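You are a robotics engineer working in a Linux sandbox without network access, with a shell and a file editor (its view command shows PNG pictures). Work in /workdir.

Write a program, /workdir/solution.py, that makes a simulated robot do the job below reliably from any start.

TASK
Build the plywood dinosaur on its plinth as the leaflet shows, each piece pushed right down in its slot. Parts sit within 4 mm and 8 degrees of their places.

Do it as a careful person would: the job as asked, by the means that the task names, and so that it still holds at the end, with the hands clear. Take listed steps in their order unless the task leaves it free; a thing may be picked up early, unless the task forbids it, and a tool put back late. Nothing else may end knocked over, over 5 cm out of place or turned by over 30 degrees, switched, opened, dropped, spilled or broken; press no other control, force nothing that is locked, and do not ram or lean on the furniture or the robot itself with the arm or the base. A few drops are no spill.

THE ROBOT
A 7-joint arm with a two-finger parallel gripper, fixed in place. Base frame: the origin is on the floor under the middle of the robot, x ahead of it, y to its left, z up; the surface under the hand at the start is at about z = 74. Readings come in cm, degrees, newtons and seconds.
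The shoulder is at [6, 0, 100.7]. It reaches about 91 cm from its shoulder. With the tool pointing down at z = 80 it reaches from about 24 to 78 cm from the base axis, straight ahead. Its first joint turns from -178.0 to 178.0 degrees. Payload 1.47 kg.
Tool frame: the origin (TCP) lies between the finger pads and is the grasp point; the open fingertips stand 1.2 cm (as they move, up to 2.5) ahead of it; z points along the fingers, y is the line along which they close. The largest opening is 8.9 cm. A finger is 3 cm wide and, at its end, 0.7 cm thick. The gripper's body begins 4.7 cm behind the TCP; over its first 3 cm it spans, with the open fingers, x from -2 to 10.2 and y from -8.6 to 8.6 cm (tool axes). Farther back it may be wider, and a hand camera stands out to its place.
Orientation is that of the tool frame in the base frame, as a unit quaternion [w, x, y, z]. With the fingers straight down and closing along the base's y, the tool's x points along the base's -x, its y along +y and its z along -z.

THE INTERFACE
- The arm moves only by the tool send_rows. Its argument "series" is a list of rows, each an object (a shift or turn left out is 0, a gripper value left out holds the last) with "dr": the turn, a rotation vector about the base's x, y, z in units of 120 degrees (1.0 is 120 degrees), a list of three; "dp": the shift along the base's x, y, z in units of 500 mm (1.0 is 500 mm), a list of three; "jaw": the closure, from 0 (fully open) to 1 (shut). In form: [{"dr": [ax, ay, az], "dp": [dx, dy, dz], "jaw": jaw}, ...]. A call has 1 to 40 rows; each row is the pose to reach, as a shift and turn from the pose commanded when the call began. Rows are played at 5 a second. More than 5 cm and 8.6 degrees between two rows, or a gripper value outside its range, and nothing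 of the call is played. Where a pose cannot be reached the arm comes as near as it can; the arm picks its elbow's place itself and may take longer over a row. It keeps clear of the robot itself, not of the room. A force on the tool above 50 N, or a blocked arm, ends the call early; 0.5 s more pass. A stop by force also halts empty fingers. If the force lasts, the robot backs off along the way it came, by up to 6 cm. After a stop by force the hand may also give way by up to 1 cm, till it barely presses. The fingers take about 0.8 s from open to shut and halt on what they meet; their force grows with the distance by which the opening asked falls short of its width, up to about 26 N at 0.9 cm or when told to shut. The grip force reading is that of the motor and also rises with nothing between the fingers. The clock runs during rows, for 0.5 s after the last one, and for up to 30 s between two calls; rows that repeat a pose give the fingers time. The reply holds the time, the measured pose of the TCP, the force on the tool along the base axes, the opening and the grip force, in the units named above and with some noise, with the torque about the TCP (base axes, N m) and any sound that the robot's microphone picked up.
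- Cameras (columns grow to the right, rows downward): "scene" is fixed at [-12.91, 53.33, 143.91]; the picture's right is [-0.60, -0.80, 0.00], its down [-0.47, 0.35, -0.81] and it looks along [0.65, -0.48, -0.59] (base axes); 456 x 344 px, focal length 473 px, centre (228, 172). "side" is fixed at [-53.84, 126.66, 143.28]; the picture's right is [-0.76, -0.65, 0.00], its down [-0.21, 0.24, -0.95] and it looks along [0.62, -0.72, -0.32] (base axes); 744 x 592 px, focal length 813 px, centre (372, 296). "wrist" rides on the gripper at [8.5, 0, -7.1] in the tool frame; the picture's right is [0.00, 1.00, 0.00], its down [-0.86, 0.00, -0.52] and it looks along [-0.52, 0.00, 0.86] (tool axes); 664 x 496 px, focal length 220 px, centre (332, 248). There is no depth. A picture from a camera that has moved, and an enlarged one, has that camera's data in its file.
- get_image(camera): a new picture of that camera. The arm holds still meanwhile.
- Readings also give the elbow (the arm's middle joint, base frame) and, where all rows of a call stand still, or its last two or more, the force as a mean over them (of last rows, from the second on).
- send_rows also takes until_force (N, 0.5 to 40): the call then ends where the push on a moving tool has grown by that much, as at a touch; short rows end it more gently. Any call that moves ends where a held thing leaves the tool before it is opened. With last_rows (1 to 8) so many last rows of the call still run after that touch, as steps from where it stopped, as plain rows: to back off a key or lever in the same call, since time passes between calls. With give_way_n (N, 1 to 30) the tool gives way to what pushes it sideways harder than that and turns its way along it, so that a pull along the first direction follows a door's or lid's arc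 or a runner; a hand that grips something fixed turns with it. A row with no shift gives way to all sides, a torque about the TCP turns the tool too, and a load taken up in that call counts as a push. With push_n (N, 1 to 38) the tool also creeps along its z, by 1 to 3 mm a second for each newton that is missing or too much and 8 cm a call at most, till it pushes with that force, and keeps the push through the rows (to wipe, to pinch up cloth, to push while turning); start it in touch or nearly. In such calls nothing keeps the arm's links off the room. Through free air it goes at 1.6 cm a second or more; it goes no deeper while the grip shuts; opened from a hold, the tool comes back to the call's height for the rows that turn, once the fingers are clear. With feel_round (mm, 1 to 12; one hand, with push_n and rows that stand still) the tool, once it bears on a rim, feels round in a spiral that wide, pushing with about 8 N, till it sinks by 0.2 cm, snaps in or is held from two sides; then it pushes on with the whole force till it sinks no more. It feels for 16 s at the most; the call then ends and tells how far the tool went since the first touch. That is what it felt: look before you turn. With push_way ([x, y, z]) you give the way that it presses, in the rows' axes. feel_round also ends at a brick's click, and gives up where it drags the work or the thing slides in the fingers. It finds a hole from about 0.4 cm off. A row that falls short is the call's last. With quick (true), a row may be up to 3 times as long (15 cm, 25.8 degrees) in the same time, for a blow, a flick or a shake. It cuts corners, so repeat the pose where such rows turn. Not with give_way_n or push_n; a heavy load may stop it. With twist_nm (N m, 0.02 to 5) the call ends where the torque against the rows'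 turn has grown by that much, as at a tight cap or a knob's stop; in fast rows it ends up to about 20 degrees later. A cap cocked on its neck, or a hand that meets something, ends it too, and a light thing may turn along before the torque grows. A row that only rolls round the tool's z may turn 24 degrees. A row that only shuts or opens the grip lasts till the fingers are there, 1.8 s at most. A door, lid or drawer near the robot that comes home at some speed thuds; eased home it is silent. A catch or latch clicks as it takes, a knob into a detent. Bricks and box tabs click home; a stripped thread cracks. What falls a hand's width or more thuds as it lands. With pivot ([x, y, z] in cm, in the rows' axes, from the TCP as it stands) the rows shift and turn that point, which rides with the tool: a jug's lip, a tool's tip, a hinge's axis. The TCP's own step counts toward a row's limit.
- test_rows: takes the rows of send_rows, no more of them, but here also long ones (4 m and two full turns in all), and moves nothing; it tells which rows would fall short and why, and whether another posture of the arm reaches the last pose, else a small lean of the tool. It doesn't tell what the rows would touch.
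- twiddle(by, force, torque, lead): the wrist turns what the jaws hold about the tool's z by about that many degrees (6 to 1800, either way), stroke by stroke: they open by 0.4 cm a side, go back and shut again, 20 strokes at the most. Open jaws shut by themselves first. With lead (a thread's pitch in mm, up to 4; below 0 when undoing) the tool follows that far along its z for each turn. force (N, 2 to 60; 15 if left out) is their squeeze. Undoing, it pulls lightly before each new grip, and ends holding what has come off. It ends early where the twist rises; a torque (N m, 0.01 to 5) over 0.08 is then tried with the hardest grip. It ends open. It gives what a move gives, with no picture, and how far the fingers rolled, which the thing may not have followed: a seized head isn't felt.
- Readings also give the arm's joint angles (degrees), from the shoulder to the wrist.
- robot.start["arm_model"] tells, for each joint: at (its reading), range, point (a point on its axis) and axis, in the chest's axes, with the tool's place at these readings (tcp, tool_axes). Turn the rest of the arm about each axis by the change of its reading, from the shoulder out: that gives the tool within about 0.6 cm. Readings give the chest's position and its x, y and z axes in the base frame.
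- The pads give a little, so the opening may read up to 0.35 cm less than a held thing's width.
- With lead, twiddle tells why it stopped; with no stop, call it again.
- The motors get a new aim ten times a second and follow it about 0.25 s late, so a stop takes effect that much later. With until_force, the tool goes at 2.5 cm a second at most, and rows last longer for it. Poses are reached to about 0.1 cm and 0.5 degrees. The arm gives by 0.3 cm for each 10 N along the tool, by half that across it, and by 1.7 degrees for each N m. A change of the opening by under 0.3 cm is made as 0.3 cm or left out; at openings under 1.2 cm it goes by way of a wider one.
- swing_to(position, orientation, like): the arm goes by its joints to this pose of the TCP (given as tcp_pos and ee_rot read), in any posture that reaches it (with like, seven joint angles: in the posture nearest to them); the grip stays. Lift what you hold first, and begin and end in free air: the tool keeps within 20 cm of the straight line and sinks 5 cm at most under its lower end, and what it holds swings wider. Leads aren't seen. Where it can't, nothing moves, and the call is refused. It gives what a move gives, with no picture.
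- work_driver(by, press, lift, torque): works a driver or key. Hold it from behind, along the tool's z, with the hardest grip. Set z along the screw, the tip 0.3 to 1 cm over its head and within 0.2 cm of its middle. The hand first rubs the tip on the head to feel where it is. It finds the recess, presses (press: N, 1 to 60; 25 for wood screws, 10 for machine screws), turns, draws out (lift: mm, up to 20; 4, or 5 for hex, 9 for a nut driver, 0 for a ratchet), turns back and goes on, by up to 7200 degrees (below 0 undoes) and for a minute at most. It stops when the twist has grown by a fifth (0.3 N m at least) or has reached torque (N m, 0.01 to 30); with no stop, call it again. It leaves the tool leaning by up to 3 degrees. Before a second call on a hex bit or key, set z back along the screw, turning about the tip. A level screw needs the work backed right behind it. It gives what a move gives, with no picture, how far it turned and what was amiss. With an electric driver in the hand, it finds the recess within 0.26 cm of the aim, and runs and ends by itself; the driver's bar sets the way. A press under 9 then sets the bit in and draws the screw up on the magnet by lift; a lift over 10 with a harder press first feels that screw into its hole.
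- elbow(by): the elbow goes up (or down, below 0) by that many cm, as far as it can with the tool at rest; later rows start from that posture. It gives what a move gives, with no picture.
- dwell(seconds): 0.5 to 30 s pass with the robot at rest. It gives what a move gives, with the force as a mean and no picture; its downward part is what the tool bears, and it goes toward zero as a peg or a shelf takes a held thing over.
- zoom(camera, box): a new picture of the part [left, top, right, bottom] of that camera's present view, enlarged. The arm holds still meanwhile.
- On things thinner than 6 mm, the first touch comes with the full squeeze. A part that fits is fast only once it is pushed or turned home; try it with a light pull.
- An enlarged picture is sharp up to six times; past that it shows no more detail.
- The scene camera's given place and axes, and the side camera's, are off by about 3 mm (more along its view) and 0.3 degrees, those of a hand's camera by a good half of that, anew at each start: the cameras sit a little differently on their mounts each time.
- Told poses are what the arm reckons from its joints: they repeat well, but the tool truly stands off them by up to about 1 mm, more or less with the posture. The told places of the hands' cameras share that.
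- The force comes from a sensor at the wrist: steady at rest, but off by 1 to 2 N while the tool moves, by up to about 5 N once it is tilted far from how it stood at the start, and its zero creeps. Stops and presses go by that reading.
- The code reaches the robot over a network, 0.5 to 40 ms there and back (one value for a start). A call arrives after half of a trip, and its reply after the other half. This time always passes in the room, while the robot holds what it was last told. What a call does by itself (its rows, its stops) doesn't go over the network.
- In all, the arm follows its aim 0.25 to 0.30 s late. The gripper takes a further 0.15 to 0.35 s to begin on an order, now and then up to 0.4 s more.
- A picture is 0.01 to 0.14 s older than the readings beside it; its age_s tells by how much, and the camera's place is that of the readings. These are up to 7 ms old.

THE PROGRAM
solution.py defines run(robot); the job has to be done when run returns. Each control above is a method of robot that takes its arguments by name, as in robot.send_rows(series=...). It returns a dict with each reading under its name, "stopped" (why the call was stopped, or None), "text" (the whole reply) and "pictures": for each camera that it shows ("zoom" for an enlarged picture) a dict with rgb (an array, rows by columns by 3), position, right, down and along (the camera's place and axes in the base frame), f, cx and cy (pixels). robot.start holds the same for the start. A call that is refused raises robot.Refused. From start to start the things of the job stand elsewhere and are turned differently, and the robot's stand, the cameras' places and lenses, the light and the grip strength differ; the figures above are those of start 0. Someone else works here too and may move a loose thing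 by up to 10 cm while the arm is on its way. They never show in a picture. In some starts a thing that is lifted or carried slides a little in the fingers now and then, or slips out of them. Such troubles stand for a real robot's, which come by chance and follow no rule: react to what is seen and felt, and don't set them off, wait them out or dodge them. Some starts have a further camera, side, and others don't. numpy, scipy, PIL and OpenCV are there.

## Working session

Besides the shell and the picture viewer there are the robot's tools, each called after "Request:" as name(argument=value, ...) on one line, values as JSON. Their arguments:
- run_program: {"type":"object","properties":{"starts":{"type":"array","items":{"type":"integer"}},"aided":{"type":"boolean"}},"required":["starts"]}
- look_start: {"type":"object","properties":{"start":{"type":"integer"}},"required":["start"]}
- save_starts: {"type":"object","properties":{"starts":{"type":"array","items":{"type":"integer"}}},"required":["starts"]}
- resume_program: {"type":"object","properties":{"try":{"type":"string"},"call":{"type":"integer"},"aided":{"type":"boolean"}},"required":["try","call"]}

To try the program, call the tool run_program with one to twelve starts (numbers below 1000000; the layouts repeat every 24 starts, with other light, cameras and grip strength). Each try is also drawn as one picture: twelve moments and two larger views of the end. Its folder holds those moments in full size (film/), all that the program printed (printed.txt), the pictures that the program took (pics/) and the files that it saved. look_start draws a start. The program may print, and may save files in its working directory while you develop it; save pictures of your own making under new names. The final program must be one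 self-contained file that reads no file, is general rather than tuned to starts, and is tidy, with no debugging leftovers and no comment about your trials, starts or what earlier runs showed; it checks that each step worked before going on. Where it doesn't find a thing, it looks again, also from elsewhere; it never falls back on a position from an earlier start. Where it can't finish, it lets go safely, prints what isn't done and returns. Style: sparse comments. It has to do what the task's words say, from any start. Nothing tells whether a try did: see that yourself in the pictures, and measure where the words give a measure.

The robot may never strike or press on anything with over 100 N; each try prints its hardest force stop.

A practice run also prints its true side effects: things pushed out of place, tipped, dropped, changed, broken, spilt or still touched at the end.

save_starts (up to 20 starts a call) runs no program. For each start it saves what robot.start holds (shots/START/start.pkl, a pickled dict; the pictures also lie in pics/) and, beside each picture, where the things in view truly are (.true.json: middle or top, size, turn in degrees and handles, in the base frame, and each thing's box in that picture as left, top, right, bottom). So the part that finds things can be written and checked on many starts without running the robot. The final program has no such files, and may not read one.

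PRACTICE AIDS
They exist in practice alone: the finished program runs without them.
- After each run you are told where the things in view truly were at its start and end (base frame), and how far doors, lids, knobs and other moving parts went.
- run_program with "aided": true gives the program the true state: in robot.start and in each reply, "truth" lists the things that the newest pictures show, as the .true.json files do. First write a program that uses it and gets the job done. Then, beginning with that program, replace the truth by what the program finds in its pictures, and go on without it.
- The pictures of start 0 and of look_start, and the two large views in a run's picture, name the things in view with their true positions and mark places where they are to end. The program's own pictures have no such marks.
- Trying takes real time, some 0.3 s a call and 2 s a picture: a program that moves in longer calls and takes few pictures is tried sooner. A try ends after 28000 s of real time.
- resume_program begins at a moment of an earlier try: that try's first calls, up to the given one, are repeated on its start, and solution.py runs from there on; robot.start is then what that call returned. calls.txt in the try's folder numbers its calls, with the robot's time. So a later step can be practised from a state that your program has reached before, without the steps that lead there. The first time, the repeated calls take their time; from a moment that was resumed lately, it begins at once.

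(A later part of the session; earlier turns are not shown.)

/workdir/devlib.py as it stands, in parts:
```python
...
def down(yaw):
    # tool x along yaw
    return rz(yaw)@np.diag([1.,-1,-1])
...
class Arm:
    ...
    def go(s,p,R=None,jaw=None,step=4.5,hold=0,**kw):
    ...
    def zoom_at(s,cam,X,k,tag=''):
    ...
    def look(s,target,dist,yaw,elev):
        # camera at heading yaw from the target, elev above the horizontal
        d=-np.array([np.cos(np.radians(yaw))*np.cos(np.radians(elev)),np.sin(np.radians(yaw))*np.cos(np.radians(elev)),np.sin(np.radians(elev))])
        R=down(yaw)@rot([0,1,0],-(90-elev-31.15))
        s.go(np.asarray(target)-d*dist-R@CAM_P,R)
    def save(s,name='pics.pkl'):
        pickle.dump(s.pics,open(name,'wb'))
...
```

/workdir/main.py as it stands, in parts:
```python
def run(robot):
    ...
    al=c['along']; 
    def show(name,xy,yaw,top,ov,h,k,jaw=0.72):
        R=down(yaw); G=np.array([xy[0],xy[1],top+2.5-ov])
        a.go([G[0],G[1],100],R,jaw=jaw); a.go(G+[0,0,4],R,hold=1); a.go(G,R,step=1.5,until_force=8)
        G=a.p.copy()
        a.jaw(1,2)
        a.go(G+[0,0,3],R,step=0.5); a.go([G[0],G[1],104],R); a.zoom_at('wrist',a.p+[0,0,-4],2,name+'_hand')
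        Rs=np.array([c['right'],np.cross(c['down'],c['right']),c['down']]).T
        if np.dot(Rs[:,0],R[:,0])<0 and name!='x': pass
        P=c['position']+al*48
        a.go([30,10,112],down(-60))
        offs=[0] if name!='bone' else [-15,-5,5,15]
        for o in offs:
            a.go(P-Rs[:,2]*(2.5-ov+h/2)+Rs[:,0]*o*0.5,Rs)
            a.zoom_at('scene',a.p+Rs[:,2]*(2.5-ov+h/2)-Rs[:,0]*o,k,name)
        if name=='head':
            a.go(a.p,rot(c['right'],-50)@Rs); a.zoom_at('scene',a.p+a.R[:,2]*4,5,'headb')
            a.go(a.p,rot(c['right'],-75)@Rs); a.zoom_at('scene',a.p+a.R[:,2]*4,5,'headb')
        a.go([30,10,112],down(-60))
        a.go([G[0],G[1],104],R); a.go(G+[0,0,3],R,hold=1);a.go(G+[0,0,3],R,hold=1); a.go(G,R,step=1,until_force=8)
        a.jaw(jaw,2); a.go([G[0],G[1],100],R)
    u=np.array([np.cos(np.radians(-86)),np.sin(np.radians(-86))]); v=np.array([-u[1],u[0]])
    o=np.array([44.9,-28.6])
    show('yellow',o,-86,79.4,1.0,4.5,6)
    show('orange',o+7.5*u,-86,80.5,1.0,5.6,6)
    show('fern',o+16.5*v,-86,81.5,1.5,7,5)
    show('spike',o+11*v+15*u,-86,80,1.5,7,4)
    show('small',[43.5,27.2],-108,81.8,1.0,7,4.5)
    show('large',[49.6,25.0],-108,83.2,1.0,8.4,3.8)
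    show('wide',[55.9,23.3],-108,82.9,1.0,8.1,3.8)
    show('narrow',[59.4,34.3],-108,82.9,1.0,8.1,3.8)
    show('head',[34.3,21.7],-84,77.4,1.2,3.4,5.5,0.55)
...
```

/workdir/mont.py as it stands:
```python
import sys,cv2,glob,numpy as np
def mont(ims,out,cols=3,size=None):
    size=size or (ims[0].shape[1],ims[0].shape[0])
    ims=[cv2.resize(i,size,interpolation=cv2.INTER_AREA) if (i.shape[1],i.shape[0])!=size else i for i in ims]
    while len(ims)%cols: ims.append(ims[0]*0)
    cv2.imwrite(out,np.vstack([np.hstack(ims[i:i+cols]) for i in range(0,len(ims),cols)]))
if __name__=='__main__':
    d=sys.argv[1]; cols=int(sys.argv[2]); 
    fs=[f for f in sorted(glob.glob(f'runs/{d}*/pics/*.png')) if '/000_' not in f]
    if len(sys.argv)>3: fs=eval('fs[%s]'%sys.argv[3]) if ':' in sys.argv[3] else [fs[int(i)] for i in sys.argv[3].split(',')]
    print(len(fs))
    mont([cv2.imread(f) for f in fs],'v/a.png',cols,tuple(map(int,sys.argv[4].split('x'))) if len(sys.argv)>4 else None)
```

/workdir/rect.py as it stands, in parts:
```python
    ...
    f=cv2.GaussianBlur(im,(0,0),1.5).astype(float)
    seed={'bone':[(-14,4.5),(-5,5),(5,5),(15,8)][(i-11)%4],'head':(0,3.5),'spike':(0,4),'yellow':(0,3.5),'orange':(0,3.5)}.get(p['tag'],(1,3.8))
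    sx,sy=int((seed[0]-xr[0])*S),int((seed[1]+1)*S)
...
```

```bash
cd /workdir; sed -i 's/\[(-14,4.5),(-5,5),(5,5),(15,8)\]\[(i-11)%4\]/[(13,6),(5,5),(-5,5),(-13,8)][(i-11)%4]/' rect.py; python3 rect.py | grep bone; python3 -c "
import cv2,numpy as np
ims=[cv2.imread(f'v/r{i}.png') for i in range(11,15)]
o=ims[0]*0
for im in ims:
    m=cv2.erode((im.sum(2)>0).astype('u1'),np.ones((25,25),'u1'))>0
    o[m]=im[m]
for x in range(0,5000,100): cv2.line(o,(x,0),(x,1200),(255,0,0) if x%500 else (0,0,255),2)
for y in range(0,1200,100): cv2.line(o,(0,y),(5000,y),(255,0,0) if (y-100)%500 else (0,0,255),2)
cv2.imwrite('v/a.png',cv2.resize(o,(2000,480),interpolation=cv2.INTER_AREA))"
```

```text
bone (7.76,9.85) (8.36,9.83) (8.87,9.52) (9.16,9.41) (9.49,9.17) (9.68,9.11) (10.24,8.72) (10.59,8.62) (11.17,8.29) (13.13,7.47) (16.59,6.80) (20.36,6.32) (22.17,5.51) (22.16,4.35) (21.10,4.21) (20.30,4.18) (20.14,4.24) (20.15,5.11) (19.98,5.11) (19.99,4.89) (19.93,4.87) (19.92,5.11) (19.54,5.12) (19.55,4.26) (19.40,4.11) (16.04,4.02) (15.95,4.08) (15.95,4.87) (15.38,4.92) (15.30,4.86) (15.32,3.99) (15.16,3.80) (12.12,3.10) (10.27,2.45) (10.04,2.31) (9.85,2.31) (9.12,2.06) (9.04,2.07) (8.95,2.17) (8.95,3.46) (8.37,3.48) (8.32,3.41) (8.36,3.18) (8.31,3.14) (8.32,2.39) (8.37,2.27) (8.33,1.86) (8.24,1.72) (8.39,1.61) (8.31,1.32) (8.40,1.30) (8.54,1.40) (8.64,1.23) (8.75,1.20) (8.91,1.01) (8.82,0.75) (8.51,0.44) (8.44,0.44) (8.51,0.65) (8.44,0.77) (8.45,0.89) (8.35,0.97) (8.24,0.82) (8.13,0.81) (8.23,1.02) (7.97,1.65) (7.75,1.62)
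bone (-2.20,1.44) (-2.20,9.79) (1.64,9.87) (1.90,9.83) (5.57,9.85) (5.76,9.70) (5.77,8.68) (5.82,8.50) (5.95,8.47) (6.41,8.51) (6.38,9.65) (6.54,9.83) (8.28,9.86) (10.29,8.68) (11.90,8.00) (12.06,7.98) (12.17,7.88) (12.17,3.13) (12.07,3.04) (11.16,2.72) (11.30,2.71) (11.26,2.39) (11.30,2.21) (11.37,2.16) (11.31,2.04) (11.37,1.94) (11.45,1.96) (11.49,1.91) (11.49,1.72) (11.58,1.73) (11.59,1.66) (11.46,1.63) (11.42,1.74) (11.35,1.73) (11.37,1.83) (11.28,1.90) (11.28,1.97) (11.26,1.89) (11.12,1.83) (11.13,1.69) (11.08,1.71) (11.05,1.87) (10.94,1.85) (10.98,1.96) (10.85,1.97) (10.92,2.16) (11.01,2.02) (11.07,2.06) (11.01,2.14) (11.07,2.27) (10.97,2.30) (10.95,2.41) (11.05,2.35) (11.20,2.44) (11.01,2.51) (11.02,2.60) (11.10,2.60) (11.06,2.69) (9.39,2.10) (9.55,2.08) (9.60,1.86) (9.55,1.86) (9.53,1.93) (9.51,1.88) (9.34,1.90) (9.32,1.85) (9.40,1.84) (9.40,1.76) (9.07,1.91) (9.05,1.97) (9.15,2.00) (9.17,1.94) (9.17,2.00) (9.25,2.04) (9.10,2.02) (8.94,2.15) (8.94,3.45) (8.85,3.50) (8.37,3.50) (8.31,3.46) (8.31,1.93) (8.13,1.74) (7.09,1.45) (6.78,1.30) (6.62,1.32) (6.15,1.18) (4.62,0.99) (4.47,0.92) (4.07,0.91) (3.96,1.09) (3.95,2.44) (3.71,2.47) (3.38,2.42) (3.31,2.22) (3.35,1.39) (3.46,1.45) (3.58,1.32) (3.54,1.21) (3.66,1.24) (3.83,1.06) (3.73,0.79) (3.54,0.65) (3.41,0.46) (3.35,0.54) (3.41,0.62) (3.43,0.82) (3.35,0.80) (3.33,0.92) (3.13,0.83) (1.60,0.88) (1.60,2.18) (1.55,2.37) (1.46,2.48) (1.43,2.83) (1.25,2.91) (-0.77,2.92) (-1.09,2.85) (-1.61,2.84) (-1.66,2.79) (-1.67,1.47) (-1.81,1.36)
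bone (2.21,0.86) (1.67,0.87) (1.66,2.22) (1.49,2.50) (1.49,2.74) (1.28,2.89) (-0.24,2.93) (-1.65,2.83) (-1.69,2.78) (-1.62,1.54) (-1.69,1.33) (-1.59,1.25) (-1.62,0.96) (-1.83,0.80) (-1.80,1.08) (-1.87,1.29) (-1.97,1.39) (-2.28,1.41) (-2.41,1.49) (-3.84,1.82) (-4.98,2.32) (-5.08,2.31) (-5.13,2.38) (-5.87,2.70) (-6.02,2.93) (-6.03,4.07) (-6.26,4.06) (-6.31,4.50) (-6.59,4.51) (-6.65,4.45) (-6.64,3.25) (-6.85,3.16) (-7.48,3.49) (-7.58,3.46) (-9.29,4.37) (-9.72,4.70) (-11.25,5.61) (-12.17,6.03) (-12.16,9.22) (-11.10,9.50) (-11.03,9.57) (-10.78,9.57) (-10.05,9.78) (-9.36,9.79) (-9.18,9.61) (-9.19,8.40) (-8.63,8.36) (-8.57,8.39) (-8.55,8.49) (-8.59,8.65) (-8.58,9.63) (-8.42,9.80) (-6.34,9.77) (-3.32,9.84) (-3.08,9.80) (2.22,9.83)
bone (-7.78,3.74) (-8.87,4.29) (-11.24,5.73) (-11.49,5.85) (-11.62,5.83) (-12.07,6.13) (-13.38,6.74) (-15.37,6.74) (-15.36,5.34) (-15.42,5.28) (-17.11,5.28) (-17.20,5.39) (-17.20,8.00) (-16.89,8.29) (-17.37,8.43) (-17.41,8.50) (-17.31,8.59) (-17.27,8.46) (-17.23,8.47) (-17.25,8.57) (-16.67,8.43) (-15.90,8.90) (-12.32,9.23) (-10.56,9.69) (-10.38,9.81) (-9.40,9.87) (-9.20,9.81) (-9.10,9.64) (-9.15,9.21) (-9.14,8.47) (-9.07,8.42) (-8.55,8.42) (-8.47,8.48) (-8.46,9.16) (-8.52,9.54) (-8.48,9.75) (-8.28,9.88) (-7.77,9.82)
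```

View /workdir/v/a.png

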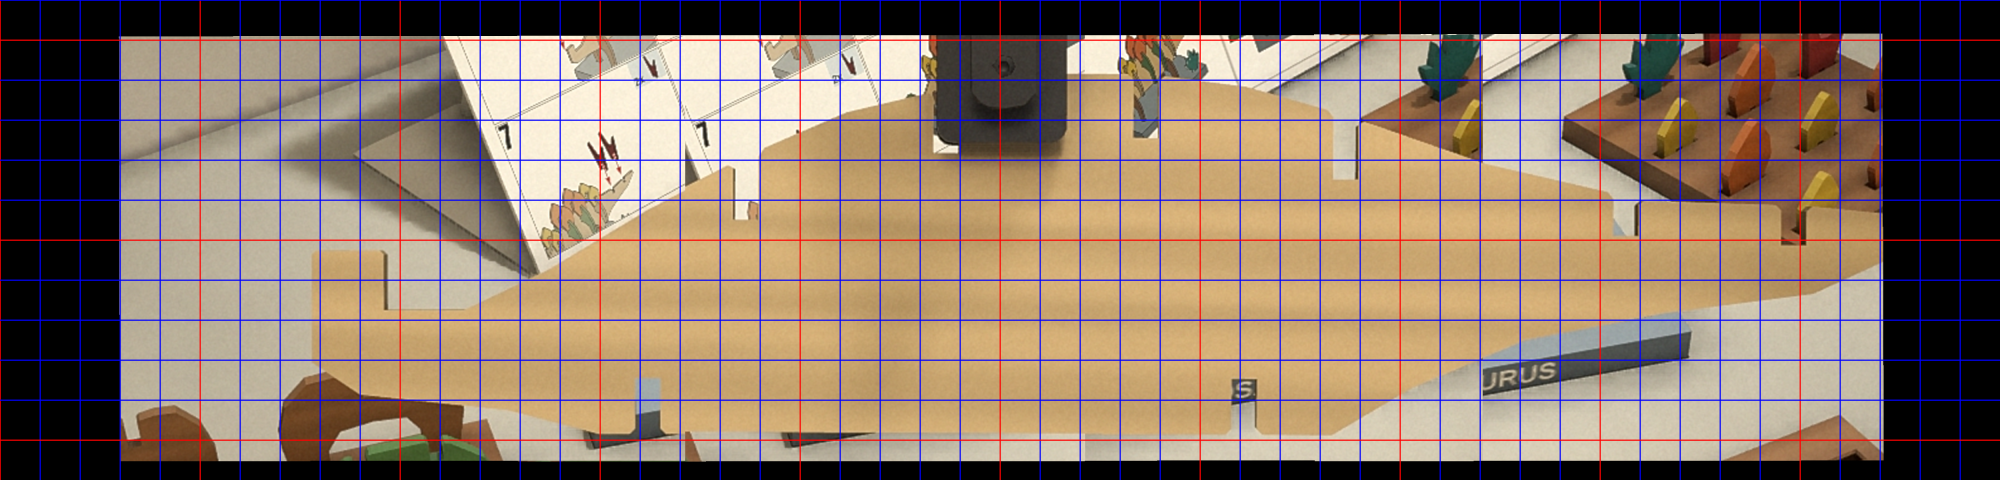

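```bash
cd /workdir; python3 - <<'EOF'
s=open('main.py').read()
s=s.replace("def show(name,xy,yaw,top,ov,h,k,jaw=0.72):","def show(name,xy,yaw,top,ov,h,k,jaw=0.72,off=0):")
s=s.replace("G=np.array([xy[0],xy[1],top+2.5-ov])","G=np.array([xy[0],xy[1],top+2.5-ov])+off*R[:,0]")
s=s.replace("offs=[0] if name!='bone' else [-15,-5,5,15]","offs=[off] if name!='bone' else [-17,-3,17]")
s=s.replace("a.zoom_at('wrist',a.p+[0,0,-4],2,name+'_hand')","a.zoom_at('wrist',G,3,name+'_slot')")
s=s.replace("if name=='head':","if 0:")
s=s.replace("(2.5-ov+h/2)","(2.8-ov+h/2)")
i=s.index("    show('yellow'")
s=s[:i]+'''
    show('yellow',o,-86,79.4,2.0,4.5,5.5,off=1.8)
    show('orange',o+7.5*u,-86,80.5,2.0,5.6,5,off=1.8)
    show('fern',o+16.5*v,-86,80,2.0,5.5,4.5,off=1.8)
    show('spike',o+11*v+15*u,-86,80,2.0,6,4,off=1.8)
    show('small',[43.5,27.2],-108,81.8,1.5,7,4.2,off=1.8)
    show('large',[49.6,25.0],-108,83.2,1.5,8.4,3.6,off=1.8)
    show('wide',[55.9,23.3],-108,82.9,1.5,8.1,3.6,off=2.1)
    show('narrow',[59.4,34.3],-108,82.9,1.5,8.1,3.6,off=2.1)
    show('head',[34.3,21.7],-84,77.4,2.2,3.4,5.5,0.55,off=-2)
    show('bone',[30.5+0.156*3-0.156*5,-7.4+0.99*3-0.99*5],-99,83.9,1.8,9,3.2)
    a.go([45,-5,100],down(-21))
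    P=np.array([53.1,-3.6,76]); e=np.array([np.cos(np.radians(-111)),np.sin(np.radians(-111)),0])
    for yaw,el in ((-21,88),(-111,55),(69,55)):
        a.look(P,26,yaw,el); a.zoom_at('wrist',P,2.0,'plinth')
        a.zoom_at('wrist',P-10*e,6,'plinth'); a.zoom_at('wrist',P+8*e,4.5,'plinth')
    a.save()
'''
open('main.py','w').write(s)
EOF
cat devlib.py main.py > solution.py
```

```text
(no output)
```

Request:
run_program(starts=[0], aided=true)

```text
start 0: the program ran to its end; ended at 305 s after 187 calls; force stops 0; side effects: none; picture: runs/007_start0/film.png
truly, at the start (base frame, cm): dinosaur plinth middle [53.1, -3.6, 75.0], turned -111.0 degrees; narrow leg piece middle [59.4, 34.3, 78.8], turned -108.0 degrees; wide leg piece middle [55.9, 23.3, 78.8], turned -108.0 degrees; backbone piece middle [30.5, -7.4, 79.4], turned -99.0 degrees; head piece middle [34.3, 21.7, 75.7], turned -84.0 degrees; small rib piece middle [46.8, 37.7, 78.3], turned -108.0 degrees; yellow back plate middle [44.9, -28.6, 77.1], turned -86.0 degrees; yellow back plate middle [50.9, -35.7, 77.1], turned -86.0 degrees; large rib piece middle [53.1, 36.0, 79.0], turned -108.0 degrees; orange back plate middle [45.4, -36.1, 77.7], turned -86.0 degrees; orange back plate middle [50.4, -28.2, 77.7], turned -86.0 degrees; large rib piece middle [49.6, 25.0, 79.0], turned -108.0 degrees; orange back plate middle [51.4, -43.2, 77.7], turned -86.0 degrees; orange back plate middle [56.4, -35.3, 77.7], turned -86.0 degrees; small rib piece middle [43.5, 27.2, 78.3], turned -108.0 degrees; yellow back plate middle [46.0, -43.6, 77.1], turned -86.0 degrees
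truly, at the end (base frame, cm): dinosaur plinth middle [53.1, -3.6, 75.0], turned -111.0 degrees; narrow leg piece middle [59.4, 34.2, 78.8], turned -108.0 degrees; wide leg piece middle [55.9, 23.3, 78.8], turned -108.0 degrees; backbone piece middle [30.5, -7.4, 79.4], turned -99.0 degrees; head piece middle [34.3, 21.8, 75.7], turned -84.0 degrees; small rib piece middle [46.8, 37.7, 78.3], turned -108.0 degrees; yellow back plate middle [44.9, -28.8, 77.1], turned -86.0 degrees; yellow back plate middle [51.0, -35.7, 77.1], turned -86.0 degrees; large rib piece middle [53.1, 36.0, 79.0], turned -108.0 degrees; orange back plate middle [45.5, -36.0, 77.7], turned -86.0 degrees; orange back plate middle [50.4, -28.2, 77.7], turned -86.0 degrees; large rib piece middle [49.6, 24.9, 79.0], turned -108.0 degrees; orange back plate middle [51.5, -43.2, 77.7], turned -86.0 degrees; orange back plate middle [56.5, -35.3, 77.7], turned -86.0 degrees; small rib piece middle [43.5, 27.3, 78.3], turned -108.0 degrees; yellow back plate middle [46.1, -43.6, 77.1], turned -86.0 degrees
```

```bash
cd /workdir; cat > rect.py <<'EOF'
import pickle,cv2,numpy as np
from mont import mont
P=[p for p in pickle.load(open('runs/007_start0/pics.pkl','rb')) if p['cam']=='scene']
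S=50;out=[]
for i,p in enumerate(P):
    Rc=np.array([p['right'],p['down'],p['along']])
    side=np.sign((p['position']-p['tcp'])@p['R'][:,1]); t=0.3 if p['tag']!='head' else 0.95
    x0={'yellow':-1.8,'orange':-1.8,'fern':-1.8,'spike':-1.8,'small':-1.8,'large':-1.8,'wide':-2.1,'narrow':-2.1,'head':2}.get(p['tag'])
    if x0 is None: x0=[15,-4,-18][i-9]
    xs=x0+np.arange(-5,5,1/S); zs=np.arange(-1,9,1/S)
    X=p['tcp']+xs[None,:,None]*p['R'][:,0]+zs[:,None,None]*p['R'][:,2]+side*t*p['R'][:,1]
    v=(X-p['position'])@Rc.T
    u=(p['f']*v[...,0]/v[...,2]+p['cx']-.5).astype('f4'); w=(p['f']*v[...,1]/v[...,2]+p['cy']-.5).astype('f4')
    im=cv2.remap(p['rgb'],u,w,cv2.INTER_CUBIC)[:,:,::-1].copy()
    for x in range(0,500,50):
        for y in range(0,500,50): cv2.circle(im,(x,y),2 if x!=250 else 3,(255,0,0),-1)
    out.append(im)
mont(out,'v/a.png',4)
EOF
python3 rect.py; grep -v None runs/007_start0/log.txt | grep go | cut -c1-250
```

```text
go [ 44.96 -30.31  79.94] err [ 0.05 -0.09  0.61] [-0.16 -0.01  0.13] F [0.3, -0.1, -0.4] M [0.01, 0.04, 0.0] w 0.59 25.5 q [-25.2, 18.7, -12.9, 122.6, 6.3, 39.2, 43.5] stopped in row 3: the force on the tool changed by as much as was asked; the comm
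```

View /workdir/v/a.png

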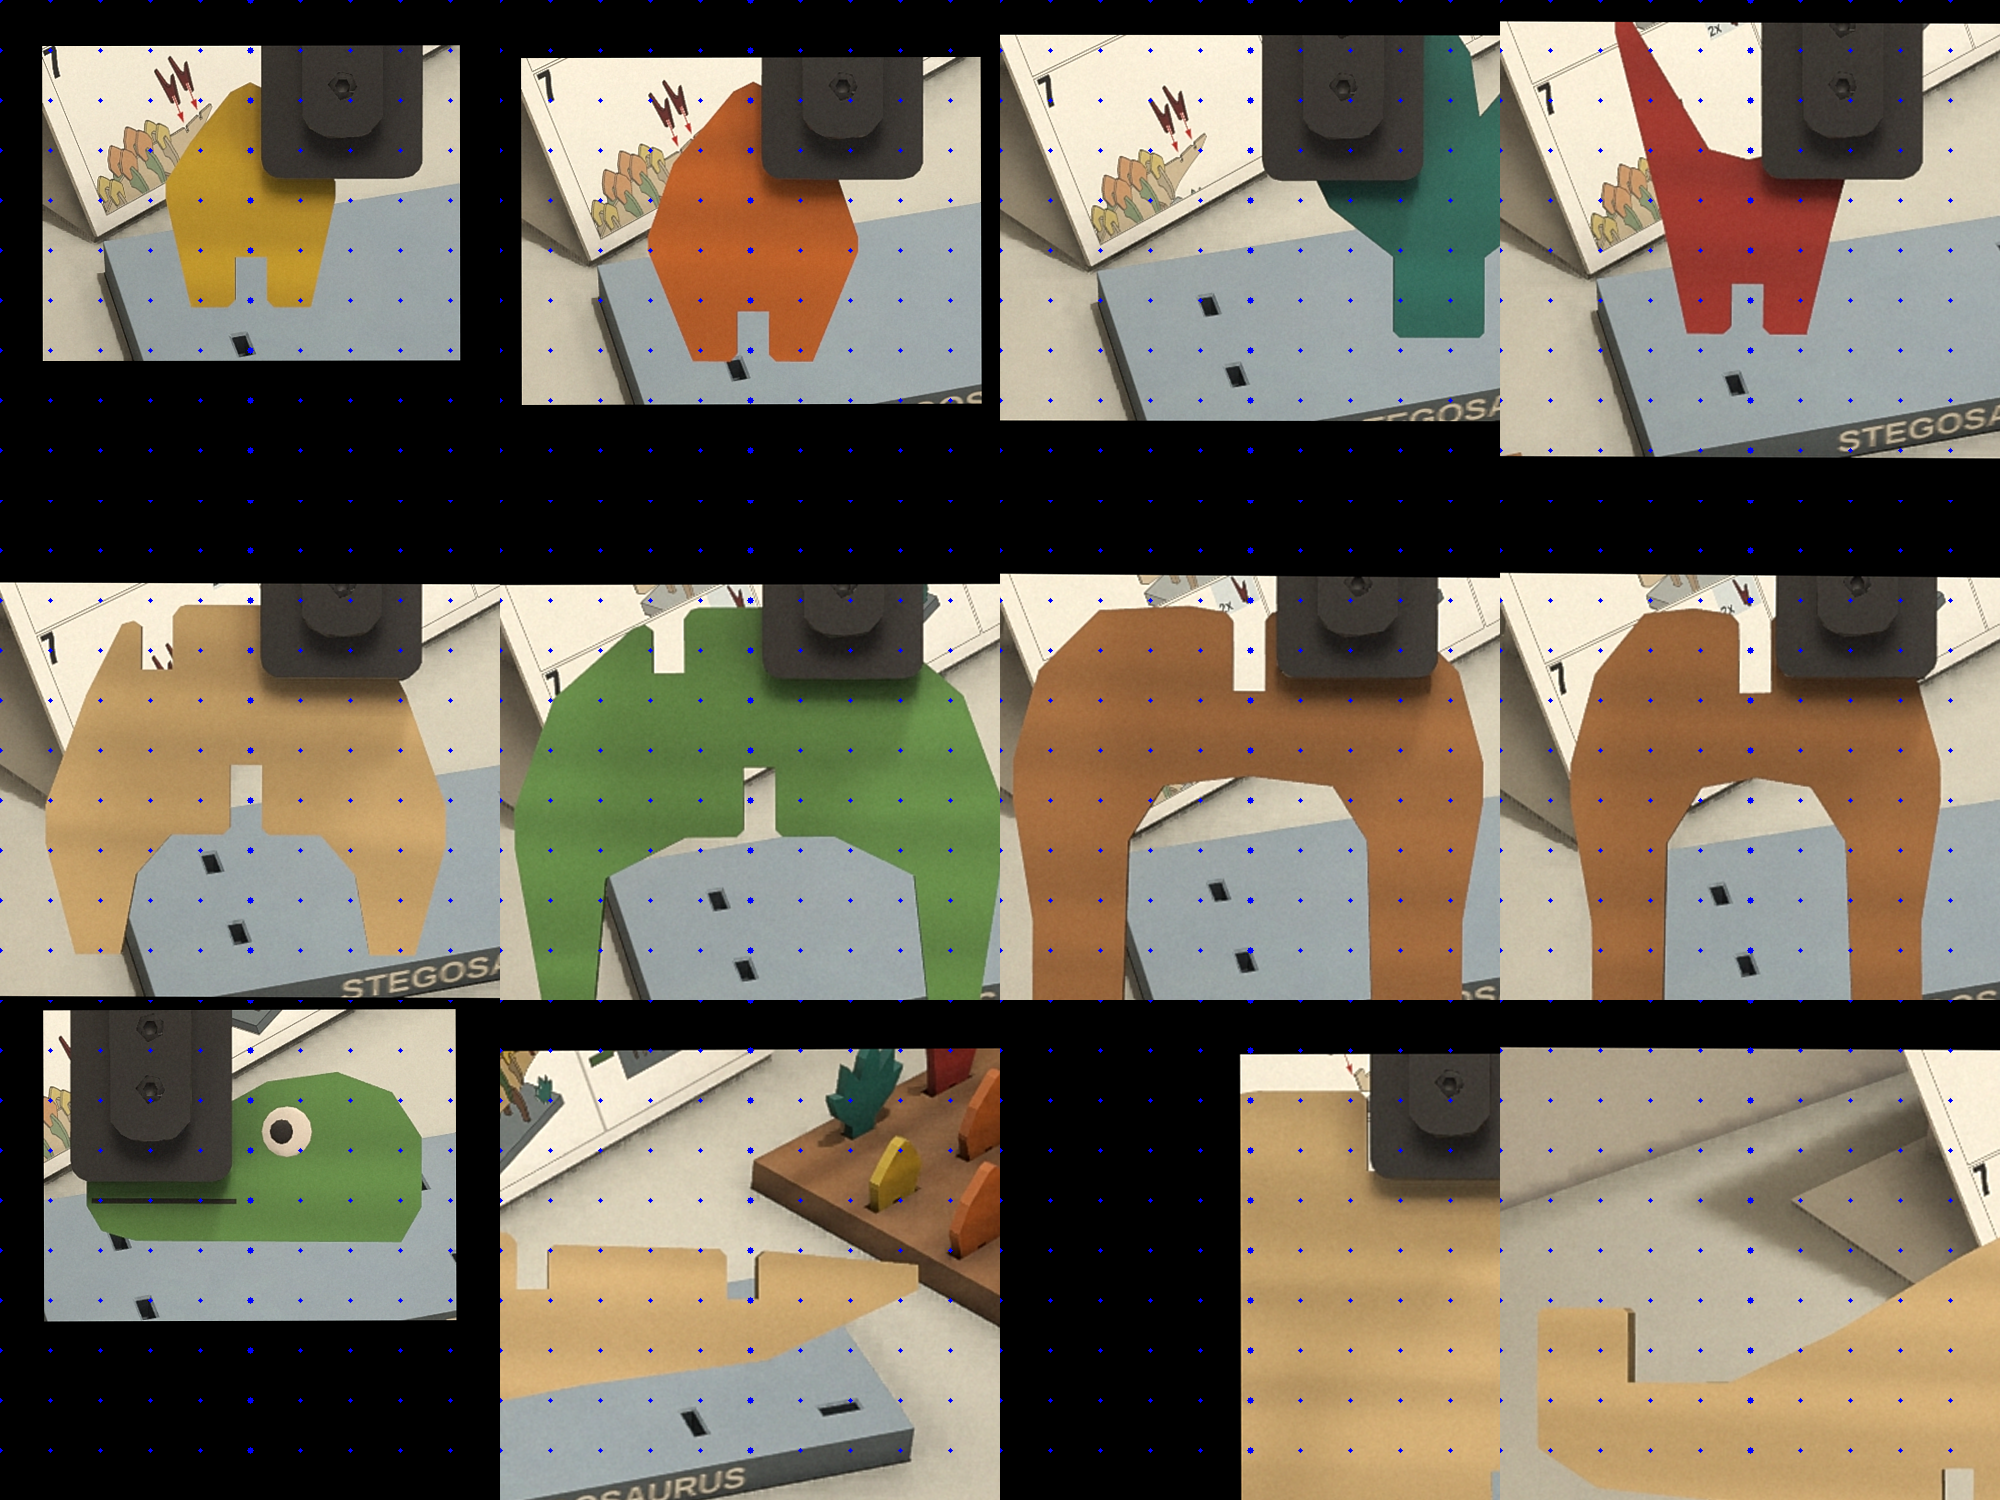

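```bash
cd /workdir; python3 -c "
import pickle,cv2,numpy as np
from mont import mont
P=pickle.load(open('runs/007_start0/pics.pkl','rb'))
g=lambda p:np.clip(p['rgb'][:,:,::-1]*1.7,0,255).astype('u1')
mont([g(p) for p in P if p['tag']=='plinth'][1:3]+[g(p) for p in P if p['tag'] in('yellow_slot','fern_slot','wide_slot','bone_slot')],'v/a.png',3)
"
```

```text
(no output)
```

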